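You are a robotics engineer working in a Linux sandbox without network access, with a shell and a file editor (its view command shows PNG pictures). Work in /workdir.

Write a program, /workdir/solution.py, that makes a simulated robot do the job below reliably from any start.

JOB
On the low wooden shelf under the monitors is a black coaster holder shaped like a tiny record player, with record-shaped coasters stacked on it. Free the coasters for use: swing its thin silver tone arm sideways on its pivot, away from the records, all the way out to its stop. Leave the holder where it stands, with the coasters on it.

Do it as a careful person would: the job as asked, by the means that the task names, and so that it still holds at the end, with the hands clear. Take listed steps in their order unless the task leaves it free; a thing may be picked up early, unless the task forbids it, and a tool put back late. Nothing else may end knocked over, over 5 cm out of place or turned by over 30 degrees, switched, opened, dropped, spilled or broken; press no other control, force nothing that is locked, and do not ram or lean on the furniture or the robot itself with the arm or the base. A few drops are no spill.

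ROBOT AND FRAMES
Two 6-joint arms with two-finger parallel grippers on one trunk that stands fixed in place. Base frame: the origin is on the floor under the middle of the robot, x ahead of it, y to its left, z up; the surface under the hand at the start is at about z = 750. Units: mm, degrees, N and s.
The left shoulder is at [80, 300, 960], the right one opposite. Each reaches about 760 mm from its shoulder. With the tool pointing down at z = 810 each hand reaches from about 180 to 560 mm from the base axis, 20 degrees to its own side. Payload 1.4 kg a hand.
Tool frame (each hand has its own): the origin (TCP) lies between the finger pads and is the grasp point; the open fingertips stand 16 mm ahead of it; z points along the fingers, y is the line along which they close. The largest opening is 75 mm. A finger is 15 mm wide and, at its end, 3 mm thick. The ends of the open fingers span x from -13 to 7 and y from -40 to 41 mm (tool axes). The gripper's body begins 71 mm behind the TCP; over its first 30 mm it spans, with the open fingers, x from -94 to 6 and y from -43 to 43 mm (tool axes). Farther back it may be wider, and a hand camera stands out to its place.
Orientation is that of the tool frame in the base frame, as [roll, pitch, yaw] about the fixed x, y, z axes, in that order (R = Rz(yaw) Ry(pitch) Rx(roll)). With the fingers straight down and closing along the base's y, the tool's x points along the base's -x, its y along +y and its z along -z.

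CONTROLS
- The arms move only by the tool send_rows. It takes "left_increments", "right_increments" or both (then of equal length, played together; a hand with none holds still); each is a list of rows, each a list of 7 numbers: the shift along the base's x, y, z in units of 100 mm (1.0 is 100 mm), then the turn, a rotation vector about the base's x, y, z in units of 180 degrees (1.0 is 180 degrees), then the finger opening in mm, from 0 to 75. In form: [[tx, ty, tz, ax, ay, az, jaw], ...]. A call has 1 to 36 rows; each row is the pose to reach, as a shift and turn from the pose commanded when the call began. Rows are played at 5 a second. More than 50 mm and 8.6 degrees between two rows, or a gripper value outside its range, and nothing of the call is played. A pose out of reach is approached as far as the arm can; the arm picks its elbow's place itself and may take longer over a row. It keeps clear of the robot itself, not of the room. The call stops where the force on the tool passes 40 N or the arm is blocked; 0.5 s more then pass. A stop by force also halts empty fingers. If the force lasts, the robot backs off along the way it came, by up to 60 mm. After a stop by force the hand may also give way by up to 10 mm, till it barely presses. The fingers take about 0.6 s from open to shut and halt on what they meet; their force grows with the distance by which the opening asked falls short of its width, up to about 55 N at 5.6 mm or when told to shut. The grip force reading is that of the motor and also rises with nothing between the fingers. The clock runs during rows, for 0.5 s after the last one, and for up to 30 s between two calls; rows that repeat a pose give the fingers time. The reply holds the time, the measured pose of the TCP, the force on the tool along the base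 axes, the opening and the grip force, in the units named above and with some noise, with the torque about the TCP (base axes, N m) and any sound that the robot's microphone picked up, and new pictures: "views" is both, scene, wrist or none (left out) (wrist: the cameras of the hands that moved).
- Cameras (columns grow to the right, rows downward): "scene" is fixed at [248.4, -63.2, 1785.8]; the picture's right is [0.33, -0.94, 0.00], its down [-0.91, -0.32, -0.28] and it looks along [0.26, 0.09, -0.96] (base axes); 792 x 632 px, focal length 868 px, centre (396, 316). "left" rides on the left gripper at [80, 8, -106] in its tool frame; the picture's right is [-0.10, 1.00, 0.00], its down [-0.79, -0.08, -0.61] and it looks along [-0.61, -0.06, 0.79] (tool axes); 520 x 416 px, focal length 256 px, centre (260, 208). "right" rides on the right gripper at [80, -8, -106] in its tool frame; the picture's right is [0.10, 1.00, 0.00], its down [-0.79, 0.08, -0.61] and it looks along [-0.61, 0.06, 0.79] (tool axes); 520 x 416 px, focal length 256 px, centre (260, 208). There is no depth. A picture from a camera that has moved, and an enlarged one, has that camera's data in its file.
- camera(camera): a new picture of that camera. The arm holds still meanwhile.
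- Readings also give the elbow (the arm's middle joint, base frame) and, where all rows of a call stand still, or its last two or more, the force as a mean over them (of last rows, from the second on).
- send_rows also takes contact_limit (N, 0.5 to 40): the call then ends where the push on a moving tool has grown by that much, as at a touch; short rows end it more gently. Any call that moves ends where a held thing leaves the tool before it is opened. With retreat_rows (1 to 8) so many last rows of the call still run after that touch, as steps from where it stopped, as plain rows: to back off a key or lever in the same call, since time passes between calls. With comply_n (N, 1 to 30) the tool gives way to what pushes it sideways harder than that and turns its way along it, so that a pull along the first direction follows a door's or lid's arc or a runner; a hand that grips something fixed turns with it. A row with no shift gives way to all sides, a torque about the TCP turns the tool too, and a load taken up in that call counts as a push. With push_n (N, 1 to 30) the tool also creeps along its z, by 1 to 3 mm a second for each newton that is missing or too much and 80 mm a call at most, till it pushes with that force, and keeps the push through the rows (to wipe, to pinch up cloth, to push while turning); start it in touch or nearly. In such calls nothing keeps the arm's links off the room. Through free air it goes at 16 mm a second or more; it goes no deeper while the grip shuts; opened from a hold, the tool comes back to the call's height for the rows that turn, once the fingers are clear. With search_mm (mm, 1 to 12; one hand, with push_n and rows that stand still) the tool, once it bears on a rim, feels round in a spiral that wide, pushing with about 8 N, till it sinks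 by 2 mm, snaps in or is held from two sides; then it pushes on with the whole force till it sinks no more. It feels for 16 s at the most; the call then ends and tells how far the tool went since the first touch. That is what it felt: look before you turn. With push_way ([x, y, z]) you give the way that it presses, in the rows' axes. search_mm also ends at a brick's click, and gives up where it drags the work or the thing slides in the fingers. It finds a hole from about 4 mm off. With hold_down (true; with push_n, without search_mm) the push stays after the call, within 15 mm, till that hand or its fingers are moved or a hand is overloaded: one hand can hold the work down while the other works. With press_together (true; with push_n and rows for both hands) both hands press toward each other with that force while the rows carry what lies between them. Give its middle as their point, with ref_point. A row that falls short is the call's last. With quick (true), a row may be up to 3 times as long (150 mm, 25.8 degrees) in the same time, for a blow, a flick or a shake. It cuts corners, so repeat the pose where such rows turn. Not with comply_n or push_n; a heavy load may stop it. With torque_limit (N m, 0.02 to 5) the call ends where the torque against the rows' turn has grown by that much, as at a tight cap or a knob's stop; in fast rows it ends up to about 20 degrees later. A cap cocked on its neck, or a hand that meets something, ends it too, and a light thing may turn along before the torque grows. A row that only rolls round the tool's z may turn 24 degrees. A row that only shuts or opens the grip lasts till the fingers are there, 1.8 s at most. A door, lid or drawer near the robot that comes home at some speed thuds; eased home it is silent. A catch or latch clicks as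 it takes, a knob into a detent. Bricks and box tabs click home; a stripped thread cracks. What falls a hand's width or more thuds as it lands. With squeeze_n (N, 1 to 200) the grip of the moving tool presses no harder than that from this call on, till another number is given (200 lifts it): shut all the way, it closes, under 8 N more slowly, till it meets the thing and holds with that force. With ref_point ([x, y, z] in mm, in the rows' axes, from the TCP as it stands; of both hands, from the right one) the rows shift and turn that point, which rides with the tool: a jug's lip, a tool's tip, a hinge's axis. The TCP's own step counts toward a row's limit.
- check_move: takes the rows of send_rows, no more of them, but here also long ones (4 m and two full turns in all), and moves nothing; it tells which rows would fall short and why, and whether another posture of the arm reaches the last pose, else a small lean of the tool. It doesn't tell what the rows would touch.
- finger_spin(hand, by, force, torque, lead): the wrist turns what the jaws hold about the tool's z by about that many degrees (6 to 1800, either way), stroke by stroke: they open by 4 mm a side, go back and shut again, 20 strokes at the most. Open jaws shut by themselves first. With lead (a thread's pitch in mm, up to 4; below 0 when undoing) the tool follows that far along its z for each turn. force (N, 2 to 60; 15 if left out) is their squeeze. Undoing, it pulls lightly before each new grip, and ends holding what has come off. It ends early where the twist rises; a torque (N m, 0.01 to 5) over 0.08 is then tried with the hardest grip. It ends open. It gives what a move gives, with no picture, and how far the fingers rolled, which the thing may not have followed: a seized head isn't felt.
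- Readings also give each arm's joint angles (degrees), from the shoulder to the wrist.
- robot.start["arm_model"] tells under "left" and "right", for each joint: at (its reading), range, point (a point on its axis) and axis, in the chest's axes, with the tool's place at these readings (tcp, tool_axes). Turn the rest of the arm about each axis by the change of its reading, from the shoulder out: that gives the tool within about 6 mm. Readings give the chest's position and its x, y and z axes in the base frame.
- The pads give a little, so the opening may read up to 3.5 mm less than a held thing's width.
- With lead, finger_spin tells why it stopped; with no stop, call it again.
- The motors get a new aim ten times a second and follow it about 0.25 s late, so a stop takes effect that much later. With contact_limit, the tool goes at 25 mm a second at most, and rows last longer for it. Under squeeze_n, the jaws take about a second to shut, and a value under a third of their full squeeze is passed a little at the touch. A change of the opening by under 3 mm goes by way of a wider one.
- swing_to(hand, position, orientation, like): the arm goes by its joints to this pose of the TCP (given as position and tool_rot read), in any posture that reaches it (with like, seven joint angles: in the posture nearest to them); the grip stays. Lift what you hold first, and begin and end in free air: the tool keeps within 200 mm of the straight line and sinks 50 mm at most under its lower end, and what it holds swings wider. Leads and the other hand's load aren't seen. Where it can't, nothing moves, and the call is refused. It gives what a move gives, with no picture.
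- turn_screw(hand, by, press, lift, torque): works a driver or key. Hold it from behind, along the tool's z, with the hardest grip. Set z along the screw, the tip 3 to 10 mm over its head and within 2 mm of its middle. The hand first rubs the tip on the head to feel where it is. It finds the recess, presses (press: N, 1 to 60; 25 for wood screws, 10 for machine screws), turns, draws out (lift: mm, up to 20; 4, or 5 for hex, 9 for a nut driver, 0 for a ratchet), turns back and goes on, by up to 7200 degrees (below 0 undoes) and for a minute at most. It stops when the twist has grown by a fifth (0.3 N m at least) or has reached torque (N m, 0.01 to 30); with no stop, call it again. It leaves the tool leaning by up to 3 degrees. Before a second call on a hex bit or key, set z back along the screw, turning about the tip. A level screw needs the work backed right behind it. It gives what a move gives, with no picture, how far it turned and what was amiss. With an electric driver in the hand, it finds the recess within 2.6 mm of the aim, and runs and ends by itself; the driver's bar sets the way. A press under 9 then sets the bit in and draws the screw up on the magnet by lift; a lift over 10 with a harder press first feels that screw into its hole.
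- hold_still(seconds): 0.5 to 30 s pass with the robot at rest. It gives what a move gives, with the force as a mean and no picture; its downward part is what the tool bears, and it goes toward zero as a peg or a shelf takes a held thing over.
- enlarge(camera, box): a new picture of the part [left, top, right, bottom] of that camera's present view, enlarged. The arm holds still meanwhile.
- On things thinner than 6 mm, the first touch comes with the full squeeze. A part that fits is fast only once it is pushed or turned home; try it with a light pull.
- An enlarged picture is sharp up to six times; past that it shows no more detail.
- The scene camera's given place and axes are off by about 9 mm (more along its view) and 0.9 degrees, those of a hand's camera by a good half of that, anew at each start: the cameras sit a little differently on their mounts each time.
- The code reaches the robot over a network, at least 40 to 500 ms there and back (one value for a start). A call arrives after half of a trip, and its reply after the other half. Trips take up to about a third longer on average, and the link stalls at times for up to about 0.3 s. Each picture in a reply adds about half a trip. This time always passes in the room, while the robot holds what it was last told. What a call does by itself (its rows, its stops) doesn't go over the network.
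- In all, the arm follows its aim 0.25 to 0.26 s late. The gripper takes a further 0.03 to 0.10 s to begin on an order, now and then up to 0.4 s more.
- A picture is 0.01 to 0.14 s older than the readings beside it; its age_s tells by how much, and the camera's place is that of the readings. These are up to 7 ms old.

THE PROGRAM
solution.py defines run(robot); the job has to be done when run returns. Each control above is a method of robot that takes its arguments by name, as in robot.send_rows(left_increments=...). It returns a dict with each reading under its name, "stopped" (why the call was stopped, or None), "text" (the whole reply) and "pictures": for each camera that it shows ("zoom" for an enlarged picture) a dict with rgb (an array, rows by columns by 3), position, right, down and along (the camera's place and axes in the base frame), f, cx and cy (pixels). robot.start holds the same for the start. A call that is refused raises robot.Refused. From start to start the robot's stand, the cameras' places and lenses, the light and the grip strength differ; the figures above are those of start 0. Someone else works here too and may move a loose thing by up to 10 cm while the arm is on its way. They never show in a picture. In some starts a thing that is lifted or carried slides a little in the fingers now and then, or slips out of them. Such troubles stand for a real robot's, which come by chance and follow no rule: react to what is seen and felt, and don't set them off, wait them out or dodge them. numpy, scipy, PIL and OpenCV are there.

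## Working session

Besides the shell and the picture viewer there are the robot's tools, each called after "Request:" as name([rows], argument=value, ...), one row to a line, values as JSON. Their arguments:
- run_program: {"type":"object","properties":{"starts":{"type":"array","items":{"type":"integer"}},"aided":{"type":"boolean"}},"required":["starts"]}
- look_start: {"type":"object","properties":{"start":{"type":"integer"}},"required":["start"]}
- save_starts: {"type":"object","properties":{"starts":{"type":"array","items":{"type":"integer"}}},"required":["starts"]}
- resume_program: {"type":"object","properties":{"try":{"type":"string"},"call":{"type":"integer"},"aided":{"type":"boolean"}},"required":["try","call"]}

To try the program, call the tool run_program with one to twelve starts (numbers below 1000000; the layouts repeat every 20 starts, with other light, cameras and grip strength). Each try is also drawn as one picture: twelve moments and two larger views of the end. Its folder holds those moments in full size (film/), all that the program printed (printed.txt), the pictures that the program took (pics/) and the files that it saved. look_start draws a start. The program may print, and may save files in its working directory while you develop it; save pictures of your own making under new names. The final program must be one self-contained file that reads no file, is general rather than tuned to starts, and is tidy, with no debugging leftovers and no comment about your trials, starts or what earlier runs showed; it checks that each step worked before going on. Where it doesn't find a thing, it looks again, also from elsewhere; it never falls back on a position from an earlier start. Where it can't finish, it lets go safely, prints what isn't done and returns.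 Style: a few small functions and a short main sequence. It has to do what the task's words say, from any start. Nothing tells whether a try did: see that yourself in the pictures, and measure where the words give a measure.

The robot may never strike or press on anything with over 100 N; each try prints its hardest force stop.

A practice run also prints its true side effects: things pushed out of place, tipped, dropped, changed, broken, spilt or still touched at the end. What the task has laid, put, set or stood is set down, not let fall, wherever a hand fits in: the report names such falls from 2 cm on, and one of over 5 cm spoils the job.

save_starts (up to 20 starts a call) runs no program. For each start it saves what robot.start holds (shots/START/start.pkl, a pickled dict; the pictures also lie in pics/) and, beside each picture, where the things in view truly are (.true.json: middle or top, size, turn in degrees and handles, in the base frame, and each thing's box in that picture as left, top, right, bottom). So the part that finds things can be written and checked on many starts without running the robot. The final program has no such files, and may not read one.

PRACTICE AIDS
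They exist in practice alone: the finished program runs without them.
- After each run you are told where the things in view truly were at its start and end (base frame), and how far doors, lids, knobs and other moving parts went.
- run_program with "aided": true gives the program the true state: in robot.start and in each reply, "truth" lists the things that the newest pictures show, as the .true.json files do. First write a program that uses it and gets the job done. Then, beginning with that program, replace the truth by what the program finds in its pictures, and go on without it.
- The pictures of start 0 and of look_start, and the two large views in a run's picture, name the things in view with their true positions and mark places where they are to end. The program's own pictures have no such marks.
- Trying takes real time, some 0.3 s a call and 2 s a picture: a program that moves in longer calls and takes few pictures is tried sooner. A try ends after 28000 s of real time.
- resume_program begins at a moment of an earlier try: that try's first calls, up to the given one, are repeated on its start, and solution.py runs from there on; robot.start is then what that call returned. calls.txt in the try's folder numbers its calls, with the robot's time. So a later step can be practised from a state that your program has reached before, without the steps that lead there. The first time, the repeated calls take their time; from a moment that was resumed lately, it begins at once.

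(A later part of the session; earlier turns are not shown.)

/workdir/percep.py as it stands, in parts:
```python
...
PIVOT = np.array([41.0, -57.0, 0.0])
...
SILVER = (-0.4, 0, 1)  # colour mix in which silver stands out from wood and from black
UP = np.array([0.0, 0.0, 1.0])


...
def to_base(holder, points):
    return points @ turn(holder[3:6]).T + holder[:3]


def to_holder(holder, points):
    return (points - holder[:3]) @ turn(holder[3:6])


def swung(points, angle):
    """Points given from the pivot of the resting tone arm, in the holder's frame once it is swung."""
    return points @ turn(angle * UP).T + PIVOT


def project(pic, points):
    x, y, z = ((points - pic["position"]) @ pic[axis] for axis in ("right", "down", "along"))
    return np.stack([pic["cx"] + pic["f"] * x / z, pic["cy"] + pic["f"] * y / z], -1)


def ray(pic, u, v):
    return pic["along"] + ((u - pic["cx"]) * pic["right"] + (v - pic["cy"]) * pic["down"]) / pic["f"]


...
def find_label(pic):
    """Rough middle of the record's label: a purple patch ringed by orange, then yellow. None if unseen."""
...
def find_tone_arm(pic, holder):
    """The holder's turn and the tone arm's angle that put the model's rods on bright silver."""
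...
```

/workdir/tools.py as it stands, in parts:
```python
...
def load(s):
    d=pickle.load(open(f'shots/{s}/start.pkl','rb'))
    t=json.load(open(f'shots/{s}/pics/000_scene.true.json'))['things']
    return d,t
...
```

```bash
cd /workdir && cat kin.py tools.py cal.py mont.py; ls runs; ls runs/005_start1 runs/005_start1/*
```

```text
import numpy as np,pickle
from scipy.spatial.transform import Rotation as Rot
from scipy.optimize import least_squares
M=pickle.load(open('shots/0/start.pkl','rb'))['arm_model']
def fk(h,q):
    m=M[h];R=np.eye(3);t=np.zeros(3);pts=[]
    for i in range(7):
        a=np.array(m['axis'][i]);p=np.array(m['point'][i]);pts.append(R@p+t+[0,0,960])
        r=Rot.from_rotvec(a*np.radians(q[i]-m['at'][i])).as_matrix()
        t=t+R@(p-r@p);R=R@r
    return R@np.array(m['tcp'])+t+[0,0,960],R@np.array(m['tool_axes']).T,pts
def ik(h,P,Rm):
    m=M[h];idx=[0,1,3,4,5,6];rg=np.array(m['range'])[idx]
    def full(x):
        q=np.zeros(7);q[idx]=x;return q
    def f(x):
        p,R,_=fk(h,full(x));return np.r_[p-P,Rot.from_matrix(R@Rm.T).as_rotvec()*300]
    r=least_squares(f,np.array(m['at'])[idx],bounds=(rg[:,0],rg[:,1]))
    return full(r.x),np.linalg.norm(r.fun)
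D=np.diag([-1.,1,-1])
def ori(yaw,pitch,roll):
    return Rot.from_euler('z',yaw,degrees=True).as_matrix()@Rot.from_euler('y',-pitch,degrees=True).as_matrix()@D@Rot.from_euler('z',roll,degrees=True).as_matrix()
if __name__=='__main__':
    np.set_printoptions(precision=0,suppress=True,linewidth=200)
    for h,yaws in(('left',(-45,-25,0)),('right',(0,25,45))):
      for yaw in yaws:
        for pitch in(45,60):
          for roll in(-110,-90,0,90,110):
            R=ori(yaw,pitch,roll)
            out=[ik(h,np.array(P),R) for P in([675,85,905],[690,-65,905])]
            print(h,yaw,pitch,roll,'cam',R@[80,0,-106],'body',R@[-44,0,-86],[(q,round(e)) for q,e in out])
import pickle,json,numpy as np
def load(s):
    d=pickle.load(open(f'shots/{s}/start.pkl','rb'))
    t=json.load(open(f'shots/{s}/pics/000_scene.true.json'))['things']
    return d,t
import cv2
def proj(p,P):
    d=np.asarray(P,float)-p['position']
    z=d@p['along']
    return np.stack([p['cx']+p['f']*(d@p['right'])/z,p['cy']+p['f']*(d@p['down'])/z],-1)
def ray(p,u,v):
    d=p['along']+(u-p['cx'])/p['f']*p['right']+(v-p['cy'])/p['f']*p['down']
    return d/np.linalg.norm(d)
def rect(p,c,z,half=100,s=3):
    g=np.arange(-half,half,1/s)
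    X,Y=np.meshgrid(c[0]-g,c[1]-g,indexing='ij')
    uv=proj(p,np.stack([X,Y,np.full_like(X,z)],-1)).astype(np.float32)-.5
    return cv2.remap(p['rgb'],uv[...,0],uv[...,1],cv2.INTER_CUBIC)
def arm(t): return [x for x in t if x['name']=='tone arm'][0]
import pickle,time,sys
import percep as P
from percep import *
from geo import zs
np.set_printoptions(precision=2,suppress=True,linewidth=200)
def draw(pic,h,s=2):
    im=cv2.resize(pic['rgb'],None,fx=s,fy=s,interpolation=cv2.INTER_CUBIC)
    for l in outline(h):
        for u,v in project(pic,l[0])*s:
            if abs(u)<1e4 and abs(v)<1e4: cv2.circle(im,(int(u),int(v)),1,(0,255,0),-1)
    return im
def full(p):
    c=find_label(p)
    if c is None: return None
    h,a,b=refine(p,np.r_[c,0,0,0,0],slice(3))
    h=find_tone_arm(p,h)
    return refine(p,h)
if __name__=='__main__':
    pics=zs('002_start0')+[zs('003_start6')[i] for i in(0,2,3,4,5)]+[zs('003_start8')[i] for i in(0,2,3)]
    H=[]
    for p in pics:
        t=time.time();r=full(p);H.append(r[0]);print(r,round(time.time()-t,2))
    cv2.imwrite('m.png',np.vstack([np.hstack([cv2.resize(draw(p,h),(650,520)) for p,h in zip(pics[i:i+3],H[i:i+3])]) for i in(0,3,6)])[...,::-1])
    pickle.dump((pics,H),open('cal.pkl','wb'))
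import sys
from PIL import Image,ImageDraw
out,cols,w=sys.argv[1],int(sys.argv[2]),int(sys.argv[3]);fs=sys.argv[4:]
h=int(w*.8);M=Image.new('RGB',(cols*w,(len(fs)+cols-1)//cols*h))
for i,f in enumerate(fs):
    im=Image.open(f).convert('RGB');s=min(w/im.width,h/im.height);im=im.resize((int(im.width*s),int(im.height*s)),Image.LANCZOS)
    ImageDraw.Draw(im).text((3,3),f[-34:],fill=(0,255,0));M.paste(im,(i%cols*w,i//cols*h))
M.save(out)
002_start0
003_start6
003_start8
004_start6
004_start8
005_start1
005_start11
005_start12
005_start14
005_start16
005_start17
005_start4
005_start7
runs/005_start1/calls.txt
runs/005_start1/film.png
runs/005_start1/log.pkl
runs/005_start1/printed.txt
runs/005_start1/solution.py

runs/005_start1:
calls.txt
film
film.png
log.pkl
pics
printed.txt
solution.py

runs/005_start1/film:
00_0s.png
01_0s.png
02_0s.png
03_6s.png
04_6s.png
05_6s.png
06_6s.png
07_6s.png
08_6s.png
09_7s.png
10_7s.png
11_7s.png

runs/005_start1/pics:
000_left.json
000_left.png
000_right.json
000_right.png
000_scene.json
000_scene.png
001_zoom.json
001_zoom.png
002_left.json
002_left.png
003_zoom.json
003_zoom.png
004_left.json
004_left.png
005_zoom.json
005_zoom.png
006_left.json
006_left.png
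007_zoom.json
007_zoom.png
010_zoom.json
010_zoom.png
```

```bash
cd /workdir && python3 mont.py m.png 5 380 $(for s in 1 4 12 16; do for k in 001 003 005 007 010; do echo runs/005_start$s/pics/${k}_zoom.png; done; done); cat runs/005_start1/pics/001_zoom.json; cat runs/005_start1/calls.txt
```

```text
{"position": [320.3, 309.0, 995.0], "right": [0.1001, 0.995, -0.0032], "down": [0.7826, -0.0767, 0.6178], "along": [0.6144, -0.0643, -0.7864], "f": 554.4, "cx": 260.0, "cy": 190.7, "age_s": 0.09}1 0.1 s enlarge
2 1.3 s send_rows
3 1.5 s enlarge
4 2.9 s send_rows
5 3.0 s enlarge
6 4.2 s send_rows
7 4.4 s enlarge
8 6.3 s send_rows
9 6.4 s enlarge
```

View /workdir/m.png

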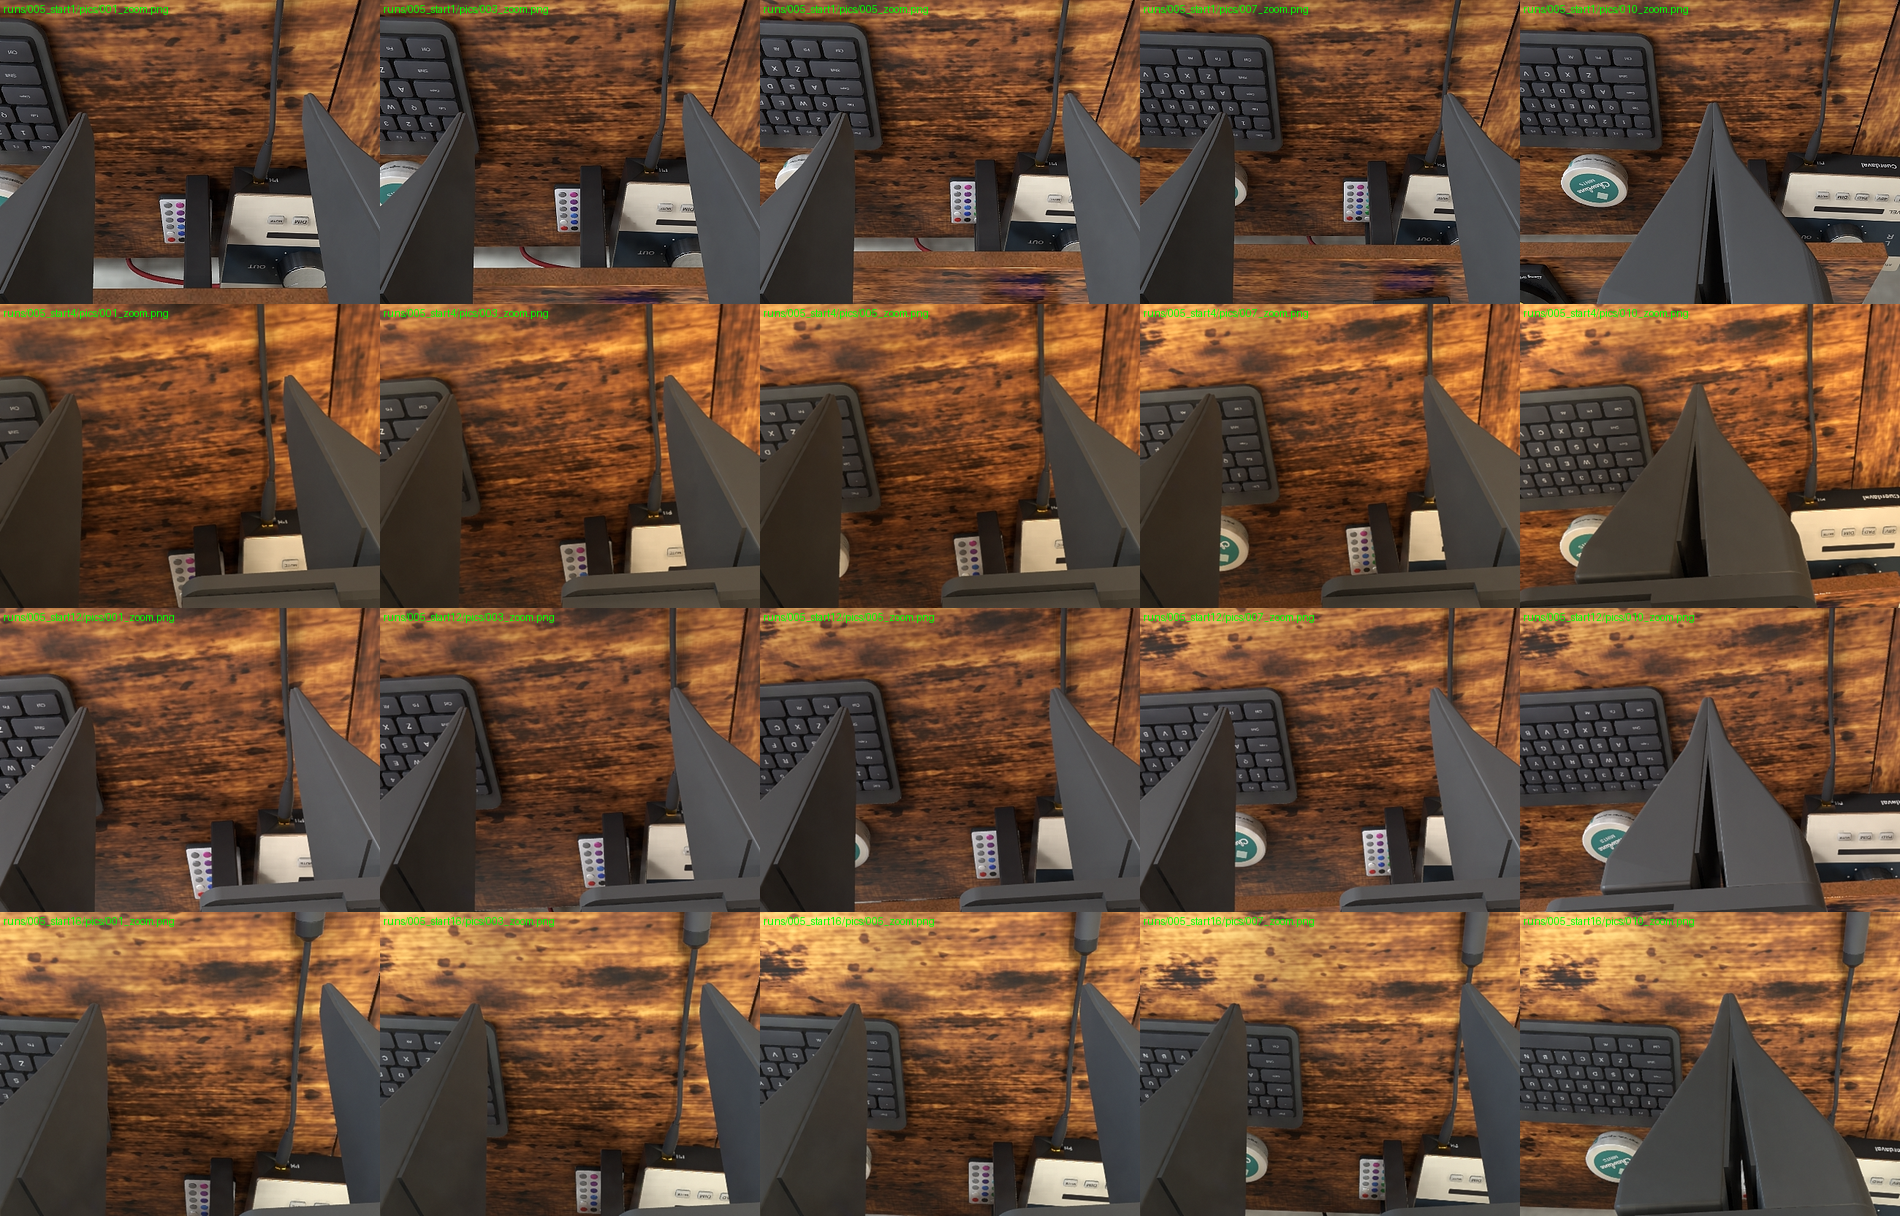

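```bash
cd /workdir && cat > tip.py <<'E'
import pickle,cv2,numpy as np
from percep import *
np.set_printoptions(precision=2,suppress=True,linewidth=200)
ims=[]
for s in (1,4,7,11,12,14,16,17):
    st,out=pickle.load(open(f'runs/005_start{s}/log.pkl','rb'))
    Z=[o['pictures']['zoom'] for o in out if 'zoom' in o['pictures']]
    A=np.array([cv2.GaussianBlur(z['rgb'].astype(np.float32),None,0.8) for z in Z[:4]])
    r=np.ptp(A,axis=0).max(-1)
    red=(A[...,0]-A[...,2]).max(0)
    print(s,Z[0]['rgb'].shape,[round(z['f'],1) for z in Z[:1]],[a[250:300,20:60].mean((0,1)) for a in A], st['left_opening'],out[-1]['left_opening'] if 'left_opening' in out[-1] else None)
    ims.append(np.hstack([np.clip(r*6,0,255)[60:260],np.clip(red*3+40,0,255)[60:260]]))
cv2.imwrite('m.png',np.hstack([np.vstack(ims[:4]),np.vstack(ims[4:])]))
E
python3 tip.py
```

```text
1 (416, 520, 3) [554.4] [array([76.99, 76.35, 77.67], dtype=float32), array([76.4 , 78.42, 79.98], dtype=float32), array([87.48, 87.33, 89.08], dtype=float32), array([76.79, 75.59, 76.41], dtype=float32)] 74.9 None
4 (416, 520, 3) [554.4] [array([50.83, 40.47, 29.4 ], dtype=float32), array([50.3 , 40.18, 29.4 ], dtype=float32), array([48.12, 38.59, 28.4 ], dtype=float32), array([51.54, 41.37, 30.31], dtype=float32)] 74.8 None
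7 (416, 520, 3) [554.4] [array([67.32, 66.35, 68.27], dtype=float32), array([66.95, 66.14, 68.2 ], dtype=float32), array([73.5, 73.2, 75.5], dtype=float32), array([67.99, 68.3 , 70.81], dtype=float32)] 75.0 None
11 (416, 520, 3) [554.4] [array([50.62, 49.24, 51.47], dtype=float32), array([47.96, 46.66, 48.98], dtype=float32), array([52.41, 51.48, 54.07], dtype=float32), array([46.9 , 46.49, 48.75], dtype=float32)] 75.1 None
12 (416, 520, 3) [554.4] [array([83.23, 79.68, 79.03], dtype=float32), array([75.22, 72.49, 72.28], dtype=float32), array([73.43, 71.24, 71.1 ], dtype=float32), array([82.1 , 79.89, 79.89], dtype=float32)] 74.9 None
14 (416, 520, 3) [554.4] [array([55.04, 42.8 , 34.29], dtype=float32), array([49.59, 38.66, 30.8 ], dtype=float32), array([56.44, 44.08, 35.25], dtype=float32), array([46.35, 36.34, 28.85], dtype=float32)] 75.2 None
16 (416, 520, 3) [554.4] [array([68.82, 67.09, 64.37], dtype=float32), array([66.11, 64.97, 62.52], dtype=float32), array([68.29, 67.54, 65.  ], dtype=float32), array([63.59, 63.63, 61.99], dtype=float32)] 74.8 None
17 (416, 520, 3) [554.4] [array([82.68, 76.54, 72.44], dtype=float32), array([80.45, 75.63, 71.68], dtype=float32), array([85.32, 80.95, 77.6 ], dtype=float32), array([77.09, 73.56, 70.96], dtype=float32)] 74.9 None[ WARN:0@0.486] global loadsave.cpp:1063 imwrite_ Unsupported depth image for selected encoder is fallbacked to CV_8U.
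```

View /workdir/m.png

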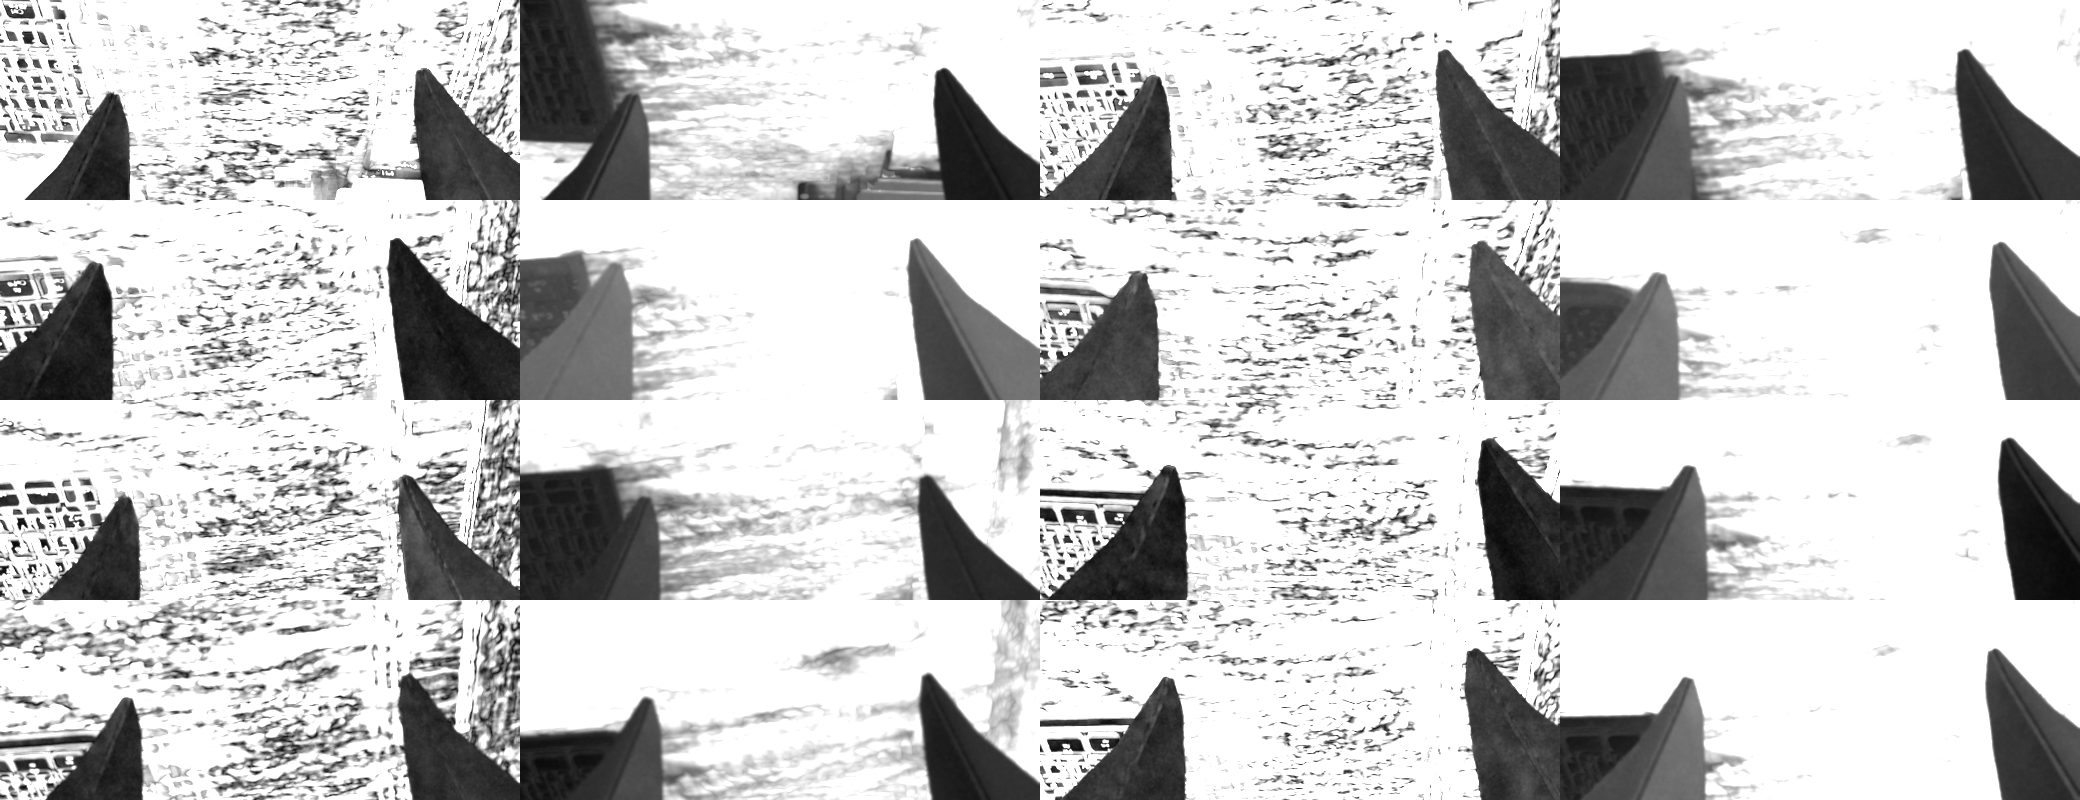

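```bash
cd /workdir && cat > tip.py <<'E'
import pickle,cv2,numpy as np
from percep import *
np.set_printoptions(precision=2,suppress=True,linewidth=200)
def top_of_finger(pics, seed):
    """Topmost pixel of the finger that covers the seed pixel in all pictures."""
    stack = np.array([cv2.GaussianBlur(p["rgb"].astype(np.float32), None, 0.8) for p in pics])
    warmth = ((stack[..., 0] - stack[..., 2]) / (stack[..., 0] + stack[..., 2] + 20)).max(0)
    level = np.log(stack.sum(-1) + 30)
    u, v = np.round(seed).astype(int)
    level -= np.median(level[:, v - 8:v + 8, u - 8:u + 8], axis=(1, 2), keepdims=True)
    mask = (warmth < np.median(warmth[v - 8:v + 8, u - 8:u + 8]) + 0.13) & (np.ptp(level, axis=0) < 0.2)
    mask = cv2.morphologyEx(mask.astype(np.uint8), cv2.MORPH_OPEN, np.ones((3, 3)))
    patches = cv2.connectedComponents(mask, connectivity=4)[1]
    rows, cols = np.nonzero(patches == patches[v, u])
    return np.array([cols[rows < rows.min() + 5].mean() + .5, rows.min()]),patches == patches[v, u]
ims=[]
for s in (1,4,7,11,12,14,16,17):
    st,out=pickle.load(open(f'runs/005_start{s}/log.pkl','rb'))
    Z=[o['pictures']['zoom'] for o in out if 'zoom' in o['pictures']]
    R=Rotation.from_euler('xyz',st['left_tool_rot'],degrees=True).as_matrix();p=np.array(st['left_position'])
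    z=Z[0];T=[];M=0
    for side in(-1,1):
        seed=project(z,p+R@[6,side*42,-22])
        t,m=top_of_finger(Z[:4],seed);T.append(t);M=M|m
        T.append(seed)
    a=np.linalg.lstsq(np.array([-ray(z,*T[0]),ray(z,*T[2])]).T,R[:,1]*(st['left_opening']+3),rcond=None)
    mid=z['position']+(a[0][0]*ray(z,*T[0])+a[0][1]*ray(z,*T[2]))/2
    sh,m=top_of_finger(Z[4:],project(z,mid)+(6,25))
    print(s,T[0],T[2],(mid-p)@R,np.sqrt(a[1]),project(z,mid),sh)
    im=z['rgb'].copy();im[M.astype(bool)^cv2.erode(M.astype(np.uint8),np.ones((3,3))).astype(bool)]=(0,255,0)
    for t in T:cv2.circle(im,tuple(map(int,t)),3,(255,255,255))
    ims.append(im[60:330,:,::-1])
cv2.imwrite('m.png',np.vstack([np.hstack(ims[:4]),np.hstack(ims[4:])]))
E
python3 tip.py
```

```text
1 [110.86 154.  ] [423.63 129.  ] [4.94 1.14 9.95] [0.25] [264.6  141.67] [433.5   0. ]
4 [ 93.9 121. ] [396.28  99.  ] [ 9.74 -4.15 18.51] [1.08] [242.7  110.17] [156.76 109.  ]
7 [260.   0.] [406.66 135.  ] [12.29 21.3  31.43] [56.34] [335.56  69.6 ] [259.73   0.  ]
11 [260.   0.] [408.43 135.  ] [12.3  22.47 31.91] [56.07] [336.46  69.6 ] [260.   0.]
12 [112.28 136.  ] [404.68 110.  ] [ 4.61 -0.85 20.73] [0.2] [256.28 123.17] [145.38 107.  ]
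14 [ 98.19 133.  ] [440.94 103.  ] [15.99  2.77  3.24] [0.21] [266.34 118.3 ] [413.83  75.  ]
16 [128.35 127.  ] [449.12  99.  ] [12.06  7.71 11.47] [0.12] [285.88 113.26] [453.58  77.  ]
17 [126.82 138.  ] [435.14 109.  ] [ 6.93  5.26 14.3 ] [0.79] [278.33 123.73] [421.67  82.  ]
```

View /workdir/m.png

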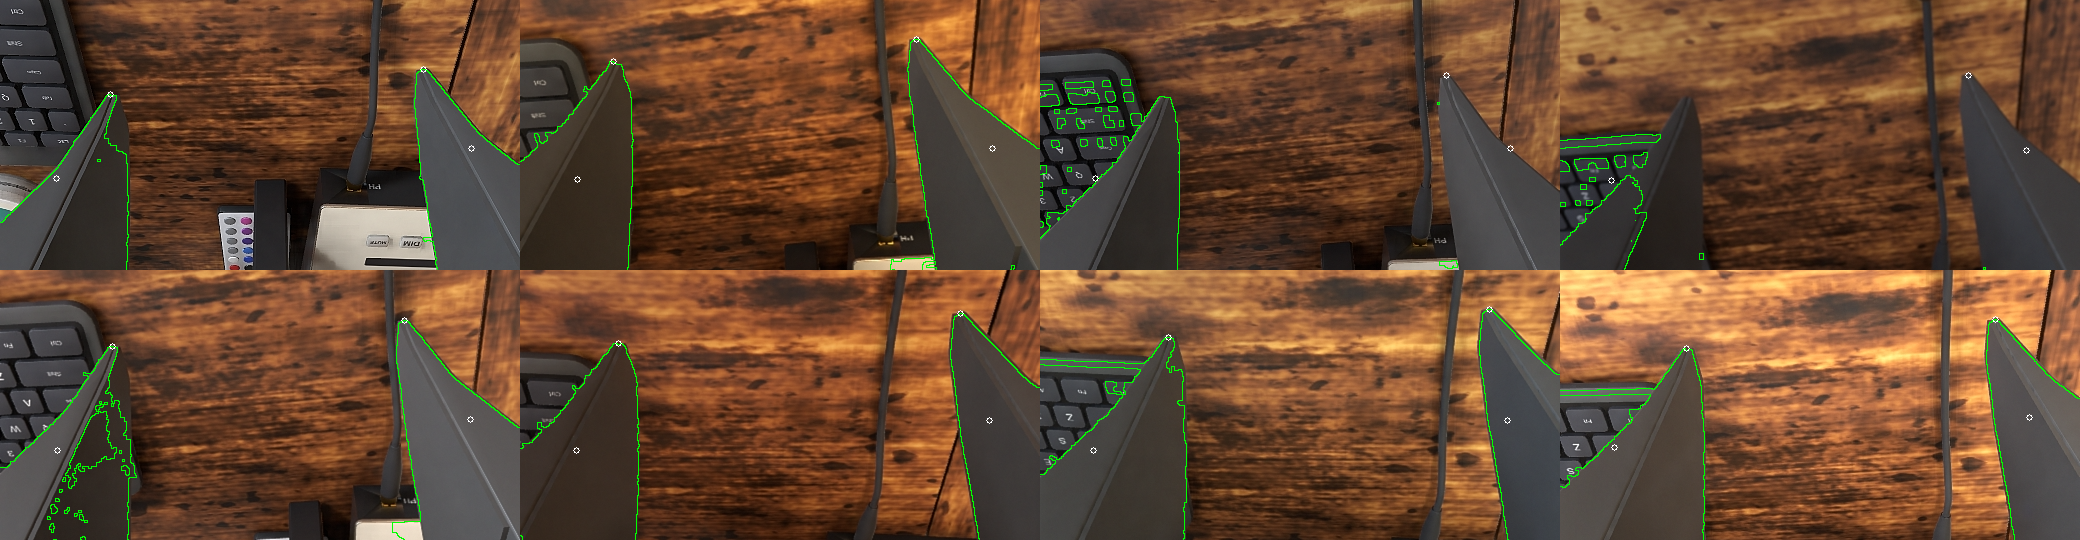

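View /workdir/start0/pics/000_scene.png

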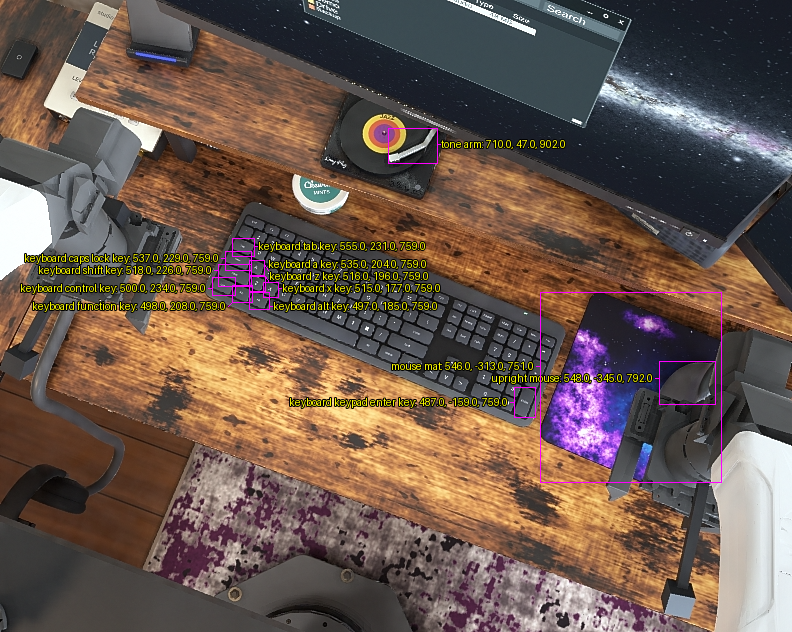

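```bash
cd /workdir && cat > control.py <<'E'


def observe(pic, last=None):
    """The holder's state from a hand camera picture, starting from the last one if given. None if unseen."""
    if last is not None:
        holder, on_label, on_arm = refine(pic, last)
        if on_label > 70 and on_arm > 20:
            return holder
    label = find_label(pic)
    if label is None:
        return None
    holder = refine(pic, np.r_[label, 0, 0, 0, 0], slice(3))[0]
    holder, on_label, on_arm = refine(pic, find_tone_arm(pic, holder))
    return holder if on_label > 70 and on_arm > 20 else None


def top_of_finger(pics, corner):
    """Topmost pixel of the grey finger that reaches into a corner of pictures taken over the wooden desk."""
    red, _, blue = np.moveaxis([cv2.GaussianBlur(pic["rgb"] * 1.0, None, 0.8) for pic in pics], -1, 0)
    warmth = ((red - blue) / (red + blue + 20)).max(0)
    grey = (warmth < np.median(warmth[corner]) + 0.13).astype(np.uint8)
    patches = cv2.connectedComponents(cv2.morphologyEx(grey, cv2.MORPH_OPEN, np.ones((3, 3))))[1]
    rows, columns = np.nonzero(patches == np.median(patches[corner]).round())
    return columns[rows < rows.min() + 5].mean() + 0.5, rows.min()


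class Trouble(Exception):
    """A step did not work."""


class Hand:
    """The left hand. Its fingertip is reckoned as the hand camera sees it, like the holder."""

    def __init__(self, robot):
        self.robot, self.tip_in_tool = robot, np.array([1.0, 0.0, 16.0])
        self.read(robot.start)
        self.aim = self.rotation

    def read(self, reply):
        self.position, self.opening = np.array(reply["left_position"]), reply["left_opening"]
        self.rotation = Rotation.from_euler("xyz", reply["left_tool_rot"], degrees=True)
        self.pic = reply["pictures"].get("left")

    @property
    def tip(self):
        return self.position + self.rotation.apply(self.tip_in_tool)

    def shift(self, by, aim=None, jaw=0, views="wrist"):
        """Shift the fingertip, turning the hand to a new aim on the way if one is given."""
        aim = self.aim if aim is None else aim
        twist = (aim * self.aim.inv()).as_rotvec(degrees=True)
        by = by + self.aim.apply(self.tip_in_tool) - aim.apply(self.tip_in_tool)
        count = int(max(np.linalg.norm(by) / 20, np.linalg.norm(twist) / 7)) + 2
        rows = [[*(by * part / 100), *(twist * part / 180), jaw] for part in [*np.arange(1, count + 1) / count, 1]]
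        reply = self.robot.send_rows(left_increments=rows, views=views)
        self.read(reply)
        self.aim = self.rotation if reply["stopped"] else aim
        if reply["stopped"]:
            raise Trouble(f"the arm was stopped ({reply['stopped']})")

    def go(self, point):
        """Bring the fingertip to a point: fingers slanting ahead and to the right, camera beside them."""
        heading = np.degrees(np.arctan2(point[1] - SHOULDER[1], point[0] - SHOULDER[0]))
        self.shift(point - self.tip, Rotation.from_euler("ZYZ", [heading - 18, 120, 100], degrees=True))


def measure_fingertip(hand):
    """Find the fingertips in the hand camera; the known gap between the open ones gives their distance."""
    pics = []
    for way in ((-25, 0, 0), (-20, 15, 0), (-15, -35, 0), (0, -40, 0), (20, -40, 0), (0, -40, 0)):
        hand.shift(np.array(way, float), jaw=75, views="none")
        pic = hand.robot.enlarge(camera="left", box=[140, 120, 380, 312])["pictures"]["zoom"]
        pics.append(pic)
        if len(pics) < 3:
            continue
        left, right = (ray(pic, *top_of_finger(pics, corner)) for corner in (np.s_[-90:-70, 20:60], np.s_[-150:-130, -30:]))
        gap = hand.rotation.apply([0, hand.opening + 3, 0])
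        depths = np.linalg.lstsq(np.stack([-left, right], 1), gap, rcond=None)[0]
        middle = pic["position"] + (depths[0] * left + depths[1] * right) / 2
        tip = hand.rotation.inv().apply(middle - hand.position) - (6, 0, 0)
        if np.linalg.norm(depths[1] * right - depths[0] * left - gap) < 2.5 and np.linalg.norm(tip - hand.tip_in_tool) < 25:
            hand.tip_in_tool = tip
            return
    raise Trouble("the fingertips were not found in the hand camera")


def rough_place(robot):
    """The record's middle as the scene camera sees it, or None."""
    pic = robot.camera(camera="scene")["pictures"]["scene"]
    label = find_label(pic)
    if label is None:
        return None
    u, v = np.clip(project(pic, label), 80, np.array(pic["rgb"].shape[1::-1]) - 80).astype(int).tolist()
    pic = robot.enlarge(camera="scene", box=[u - 80, v - 64, u + 80, v + 64])["pictures"]["zoom"]
    label = find_label(pic)
    return None if label is None else refine(pic, np.r_[label, 0, 0, 0, 0], slice(3), (300, 300, 300, 1, 1, 1, 1))[0][:3]


def find_holder(hand):
    """Look at the holder with the hand camera, from in front of the shelf."""
    label = rough_place(hand.robot)
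    lookouts = [] if label is None else [np.clip(label + STANDOFF, *FREE_AIR)]
    for point in lookouts + [np.array([480.0, y, 990.0]) for y in (250, 150, 50, -50)]:
        hand.go(point)
        holder = observe(hand.pic)
        if holder is not None:
            return holder
    raise Trouble("the coaster holder was not found")


def follow(hand, last):
    """The holder's state in the newest picture; it must still stand where it was."""
    holder = observe(hand.pic, last)
    if holder is None:
        raise Trouble("the holder is out of sight")
    if np.linalg.norm(holder[:3] - last[:3]) > 15:
        raise Trouble("the holder has moved")
    return holder


def beside_head(angle):
    """Where the fingertip touches the head of the tone arm at this angle, in the holder's frame."""
    return swung(TOUCH, angle) + CORNER_TO_TIP


def approach(hand, holder):
    """Glide down to the side of the head that faces the spindle."""
    for offset in GLIDE:
        hand.go(to_base(holder, beside_head(holder[6]) + offset))
        holder = follow(hand, holder)
    return holder


def push(hand, holder):
    """Push the head along its arc in short steps until it is at its stop."""
    mark, marked_angle = hand.tip, holder[6]
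    for _ in range(40):
        x, y, height = to_holder(holder, hand.tip) - CORNER_TO_TIP - PIVOT
        reached = np.degrees(np.arctan2(TOUCH[0] * y - TOUCH[1] * x, TOUCH[0] * x + TOUCH[1] * y))
        if reached > holder[6] + 6:
            raise Trouble("the finger missed the tone arm")
        step = np.clip(STOP + 0.5 - max(reached, holder[6]), 1.2, 6.0)
        hand.go(to_base(holder, beside_head(reached + step)))
        holder = follow(hand, np.r_[holder[:6], np.clip(reached + step, holder[6], holder[6] + step)])
        if holder[6] > marked_angle + 0.5 or holder[6] < STOP - 5:
            mark, marked_angle = hand.tip, holder[6]
        if holder[6] > STOP - 0.3 or np.linalg.norm(hand.tip - mark) > 3.5:
            return holder
    raise Trouble("the tone arm does not reach its stop")


def back_off(hand):
    """Up and away from the head."""
    hand.shift(np.array([-6.0, 10.0, 25.0]), views="none")
    hand.shift(np.array([-45.0, 60.0, 25.0]))


def run(robot):
    hand = Hand(robot)
    measure_fingertip(hand)
    holder = find_holder(hand)
    try:
        holder = push(hand, approach(hand, holder))
    except Trouble as trouble:
        print("Trouble:", trouble)
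    back_off(hand)
    print(observe(hand.pic, holder))
    hand.go(np.clip(holder[:3] + STANDOFF, *FREE_AIR))
    print(observe(hand.pic))
E
cat > consts.txt <<'E'

STOP = 75.0  # the tone arm's travel, degrees
TOUCH = np.array([-64.0, 34.0, 6.5])  # where the fingertip's corner meets the head, from the pivot
CORNER_TO_TIP = np.array([4.0, 4.5, 0.0])
GLIDE = ((-86, 83, 43), (-51, 63, 25), (-29, 46, 12), (-16, 33, 4.5), (-8, 22, 1), (-2, 13, 0))
SHOULDER = (60.0, 300.0)
STANDOFF = np.array([-180.0, 90.0, 80.0])
FREE_AIR = ((400, -80, 960), (540, 330, 1010))  # a box in front of the shelf and the monitors
E
cat > debug.txt <<'E'


# ---------------- debugging wrapper ----------------
import pickle
np.set_printoptions(precision=1, suppress=True, linewidth=200)
LOG = []
_read, _observe, _refine, _run, _measure = Hand.read, observe, refine, run, measure_fingertip
CUR = {}
def read(self, reply):
    _read(self, reply); CUR['hand'] = self; CUR['reply'] = reply
Hand.read = read
def refine(*a, **k):
    r = _refine(*a, **k); CUR['fit'] = r[1:]; return r
def observe(pic, last=None):
    h = _observe(pic, last); hand = CUR['hand']; r = CUR['reply']
    LOG.append(dict(pic=pic, last=last, h=h, tip=hand.tip, tip_in_tool=hand.tip_in_tool, fit=CUR.get('fit'),
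                    **{k: v for k, v in r.items() if k not in ('pictures', 'text')}))
    return h
def measure_fingertip(hand):
    _measure(hand); print('tip', hand.tip_in_tool)
def run(robot):
    try:
        _run(robot)
    finally:
        pickle.dump(LOG, open('log.pkl', 'wb'))
E
cat > build.py <<'E'
import sys
p=open('percep.py').read()
marker='UP = np.array([0.0, 0.0, 1.0])\n'
s=p.replace(marker,marker+open('consts.txt').read())+open('control.py').read()
open('clean.py','w').write(s)
open('solution.py','w').write(s+(open('debug.txt').read() if len(sys.argv)>1 else ''))
E
cat > show.py <<'E'
import pickle,sys,numpy as np
from clean import *
np.set_printoptions(precision=1,suppress=True,linewidth=200,formatter={'float':lambda x:f'{x:6.1f}'})
for d in sys.argv[1:]:
    print(d)
    for i,e in enumerate(pickle.load(open(d+'/log.pkl','rb'))):
        h=e['h']
        tr=[t for t in e.get('truth',[]) if t['name']=='tone arm']
        if h is None: print(i,None,e['fit']);continue
        t=to_holder(h,e['tip']);x,y,_=t-CORNER_TO_TIP-PIVOT
        re=np.degrees(np.arctan2(TOUCH[0] * y - TOUCH[1] * x, TOUCH[0] * x + TOUCH[1] * y))
        print(f'{i:2d}',h,'tip',t,f'r{np.hypot(x,y):5.1f} reach{re:6.1f}',int(e['fit'][0]),int(e['fit'][1]),np.array(e['left_contact_force']).round().astype(int).tolist(),{k:v for k,v in tr[0].items() if k in('turn',)} if tr else '')
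E
python3 build.py d; python3 -c "
import numpy as np
from scipy.spatial.transform import Rotation as Rot
a=Rot.from_euler('ZY',[-38,-60],degrees=True)*Rot.from_euler('y',180,degrees=True)*Rot.from_euler('z',100,degrees=True)
b=Rot.from_euler('ZYZ',[-38,120,100],degrees=True)
print((a*b.inv()).magnitude(), b.as_matrix().round(2))
import solution
import json;print([t for t in json.load(open('shots/0/pics/000_scene.true.json'))['things'] if t['name']=='tone arm'])"
```

```text
3.935031988799249e-16 [[ 0.67  0.28  0.68]
 [ 0.72 -0.44 -0.53]
 [ 0.15  0.85 -0.5 ]]
[{'name': 'tone arm', 'centre': [710.0, 47.0, 902.0], 'handles': [[669.0, 70.0, 900.0]], 'moves': 'turns', 'axis': [0.0, 0.0, 1.0], 'pivot': [738.0, 37.0, 897.0], 'now': 0.0, 'shut_open': [0.0, 75.0], 'box': [388, 128, 437, 163]}]
```

```bash
cd /workdir && sed -i "s/if k in('turn',)/if k in('now',)/" show.py && ls -la solution.py clean.py control.py && tail -5 solution.py
```

```text
-rw-r--r-- 1 agent agent 14347 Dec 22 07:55 clean.py
-rw-r--r-- 1 agent agent  7450 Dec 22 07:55 control.py
-rw-r--r-- 1 agent agent 15262 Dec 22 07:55 solution.py
def run(robot):
    try:
        _run(robot)
    finally:
        pickle.dump(LOG, open('log.pkl', 'wb'))
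```

Request:
run_program(starts=[0], aided=true)

```text
start 0: the program ran to its end; ended at 55 s after 34 calls; force stops 0; side effects: none; picture: runs/006_start0/film.png
truly, at the start (base frame, mm): tone arm middle [710.0, 47.0, 902.0], turned to 0.0 degrees (shut 0.0, open 75.0); cord sleeve middle [416.0, 399.0, 758.0], turned -87.0 degrees; keyboard control key middle [500.0, 234.0, 759.0], slid to -0.0 (shut 0.0, open 2.0); keyboard function key middle [498.0, 208.0, 759.0], slid to -0.0 (shut 0.0, open 2.0); keyboard shift key middle [518.0, 226.0, 759.0], slid to -0.0 (shut 0.0, open 2.0); upright mouse middle [548.0, -345.0, 792.0], turned -102.0 degrees; headphone lead middle [503.0, 403.0, 758.0]; keyboard alt key middle [497.0, 185.0, 759.0], slid to -0.0 (shut 0.0, open 2.0); upper mouse button middle [574.0, -358.0, 813.0], slid to -0.0 (shut 0.0, open 1.0); mouse mat middle [546.0, -313.0, 751.0], turned -94.0 degrees; keyboard caps lock key middle [537.0, 229.0, 759.0], slid to -0.0 (shut 0.0, open 2.0); keyboard z key middle [516.0, 196.0, 759.0], slid to -0.0 (shut 0.0, open 2.0); keyboard keypad enter key middle [487.0, -159.0, 759.0], slid to -0.0 (shut 0.0, open 2.0); keyboard a key middle [535.0, 204.0, 759.0], slid to -0.0 (shut 0.0, open 2.0); keyboard x key middle [515.0, 177.0, 759.0], slid to -0.0 (shut 0.0, open 2.0); keyboard tab key middle [555.0, 231.0, 759.0], slid to -0.0 (shut 0.0, open 2.0)
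truly, at the end (base frame, mm): tone arm middle [725.0, 10.0, 902.0], turned to 75.0 degrees (shut 0.0, open 75.0); upright mouse middle [548.0, -345.0, 792.0], turned -102.0 degrees; upper mouse button middle [574.0, -358.0, 813.0], slid to -0.0 (shut 0.0, open 1.0); mouse mat middle [546.0, -313.0, 751.0], turned -94.0 degrees; keyboard keypad enter key middle [487.0, -159.0, 759.0], slid to -0.0 (shut 0.0, open 2.0); keyboard keypad dot key middle [479.0, -140.0, 759.0], slid to -0.0 (shut 0.0, open 2.0); keyboard keypad plus key middle [524.0, -161.0, 759.0], slid to -0.0 (shut 0.0, open 2.0); keyboard keypad three key middle [497.0, -141.0, 759.0], slid to -0.0 (shut 0.0, open 2.0); record coaster middle [698.0, 91.0, 890.0], turned -78.0 degrees; keyboard x key middle [515.0, 177.0, 759.0], slid to -0.0 (shut 0.0, open 2.0); keyboard z key middle [516.0, 196.0, 759.0], slid to -0.0 (shut 0.0, open 2.0); keyboard alt key middle [497.0, 185.0, 759.0], slid to -0.0 (shut 0.0, open 2.0); record coaster middle [698.0, 91.0, 888.0], turned -118.0 degrees; keyboard s key middle [534.0, 185.0, 759.0], slid to -0.0 (shut 0.0, open 2.0); keyboard c key middle [514.0, 159.0, 759.0], slid to -0.0 (shut 0.0, open 2.0); keyboard d key middle [533.0, 167.0, 759.0], slid to -0.0 (shut 0.0, open 2.0)
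truly, parts that move: tone arm turns from 0 (shut) to 75 (open) degrees: 0 at the start, 0 to 75 on the way, 75 at the end; keyboard control key slides from 0 (shut) to 2 (open) mm: -0 at the start, -0 to -0 on the way, -0 at the end; keyboard function key slides from 0 (shut) to 2 (open) mm: -0 at the start, -0 to -0 on the way, -0 at the end; keyboard shift key slides from 0 (shut) to 2 (open) mm: -0 at the start, -0 to -0 on the way, -0 at the end; keyboard alt key slides from 0 (shut) to 2 (open) mm: -0 at the start, -0 to -0 on the way, -0 at the end; upper mouse button slides from 0 (shut) to 1 (open) mm: -0 at the start, -0 to -0 on the way, -0 at the end; keyboard caps lock key slides from 0 (shut) to 2 (open) mm: -0 at the start, -0 to -0 on the way, -0 at the end; keyboard z key slides from 0 (shut) to 2 (open) mm: -0 at the start, -0 to -0 on the way, -0 at the end
tip [ 3.5 -3.7 12.6]
[702.5  93.  894.9   0.7  -1.1   0.8  74.3]
[699.6  90.9 890.4   1.   -0.7   1.   73.7]
```

```bash
cd /workdir && python3 show.py runs/006_start0
```

```text
runs/006_start0
 0 [ 697.6   93.6  890.1    1.4   -0.4   -1.2   -0.3] tip [-191.3   99.1   86.6] r280.8 reach  -4.7 216 48 [-3, 0, 0] {'now': 0.0}
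 1 [ 696.9   92.4  891.1    1.4   -0.6   -1.1   -0.0] tip [-103.3   69.1   50.4] r191.7 reach -11.4 216 43 [-7, 2, 0] {'now': 0.0}
 2 [ 697.2   92.9  891.8    1.2   -0.8   -1.2    0.4] tip [ -70.1   44.3   32.8] r150.4 reach -12.1 216 44 [-4, 2, 0] {'now': 0.0}
 3 [ 697.6   93.6  892.4    1.3   -0.7   -1.0    0.3] tip [ -47.3   25.9   19.2] r121.1 reach -12.3 216 41 [-4, 3, 1] {'now': 0.0}
 4 [ 697.8   93.5  892.3    1.3   -0.7   -1.1    0.4] tip [ -35.1   14.7   14.0] r104.5 reach -12.0 213 38 [-4, 2, 0] {'now': 0.0}
 5 [ 698.2   93.5  892.5    1.0   -0.8   -1.3   -0.7] tip [ -27.8    2.6    6.6] r 91.3 reach  -9.1 211 37 [-4, 2, 1] {'now': 0.0}
 6 [ 698.4   94.2  893.0    1.1   -0.9   -1.4   -0.8] tip [ -19.6   -6.1    7.5] r 79.5 reach  -7.7 206 32 [-5, 2, 1] {'now': 0.0}
 7 [ 698.8   93.7  893.2    1.1   -0.9   -1.1    6.8] tip [ -18.5  -15.3    5.5] r 73.6 reach  -2.4 212 29 [-6, 2, 1] {'now': 7.6}
 8 [ 699.3   93.9  893.3    1.0   -0.8   -1.3   12.1] tip [ -21.3  -22.8    5.9] r 72.6 reach   3.8 215 31 [-6, 2, 1] {'now': 13.1}
 9 [ 699.3   93.8  893.8    1.1   -0.8   -1.2   16.9] tip [ -23.6  -30.0    5.7] r 72.2 reach   9.8 215 31 [-5, 2, 1] {'now': 17.9}
10 [ 699.4   93.6  894.0    1.1   -0.9   -1.3   21.5] tip [ -26.1  -37.0    5.8] r 72.8 reach  15.7 215 30 [-5, 2, 1] {'now': 22.6}
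11 [ 699.9   93.9  893.7    1.1   -0.8   -1.3   25.8] tip [ -26.9  -44.0    8.8] r 72.4 reach  21.2 215 29 [-9, 3, 1] {'now': 26.8}
12 [ 699.9   93.5  894.3    1.2   -0.9   -1.3   32.3] tip [ -28.2  -52.4    5.2] r 73.2 reach  27.9 212 31 [-4, 1, 2] {'now': 33.2}
13 [ 700.2   93.5  894.5    1.0   -0.8   -1.4   36.2] tip [ -28.6  -58.9    4.2] r 73.8 reach  32.9 201 33 [-4, 3, 1] {'now': 37.4}
14 [ 700.3   93.8  894.5    1.1   -0.8   -1.4   41.3] tip [ -24.6  -67.2    9.4] r 71.2 reach  39.9 199 26 [-5, 3, 0] {'now': 42.4}
15 [ 700.4   93.4  894.6    1.2   -0.7   -1.4   46.9] tip [ -23.4  -73.7    8.3] r 71.6 reach  45.2 182 26 [-5, 3, 1] {'now': 47.8}
16 [ 700.6   93.8  895.0    1.2   -0.6   -1.4   53.2] tip [ -22.1  -81.7    4.2] r 73.2 reach  51.5 149 31 [-5, 2, 1] {'now': 53.9}
17 [ 700.8   93.7  895.1    1.2   -0.5   -1.5   59.5] tip [ -18.5  -88.2    5.8] r 72.8 reach  57.3 130 28 [-5, 3, 0] {'now': 60.2}
18 [ 701.2   94.0  895.6    1.0    0.0   -1.8   65.2] tip [ -13.8  -94.8    6.5] r 72.4 reach  63.7 107 26 [-6, 3, 1] {'now': 66.1}
19 [ 701.2   94.0  895.1    0.9   -0.3   -1.6   71.3] tip [  -9.3 -100.8    7.0] r 72.7 reach  69.7 94 25 [-6, 3, 2] {'now': 72.4}
20 [ 701.9   93.2  895.1    0.7   -0.6   -1.1   73.2] tip [  -6.3 -103.2    5.8] r 72.1 reach  72.6 87 23 [-8, 3, 0] {'now': 75.0}
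21 [ 702.0   92.4  895.2    0.6   -0.8   -0.5   73.3] tip [  -5.9 -103.5    6.2] r 72.1 reach  73.1 86 24 [-6, 5, 1] {'now': 75.0}
22 [ 702.5   90.7  895.2    0.4   -0.9    0.3   73.1] tip [  -5.9 -103.7    6.6] r 72.2 reach  73.2 84 24 [-6, 4, 1] {'now': 75.0}
23 [ 702.5   93.0  894.9    0.7   -1.1    0.8   74.3] tip [ -57.5  -40.7   42.5] r103.2 reach  21.4 199 41 [5, -2, -2] {'now': 75.0}
24 [ 699.6   90.9  890.4    1.0   -0.7    1.0   73.7] tip [-173.2   93.8   93.2] r262.7 reach  -5.9 216 46 [3, -2, 0] {'now': 75.0}
```

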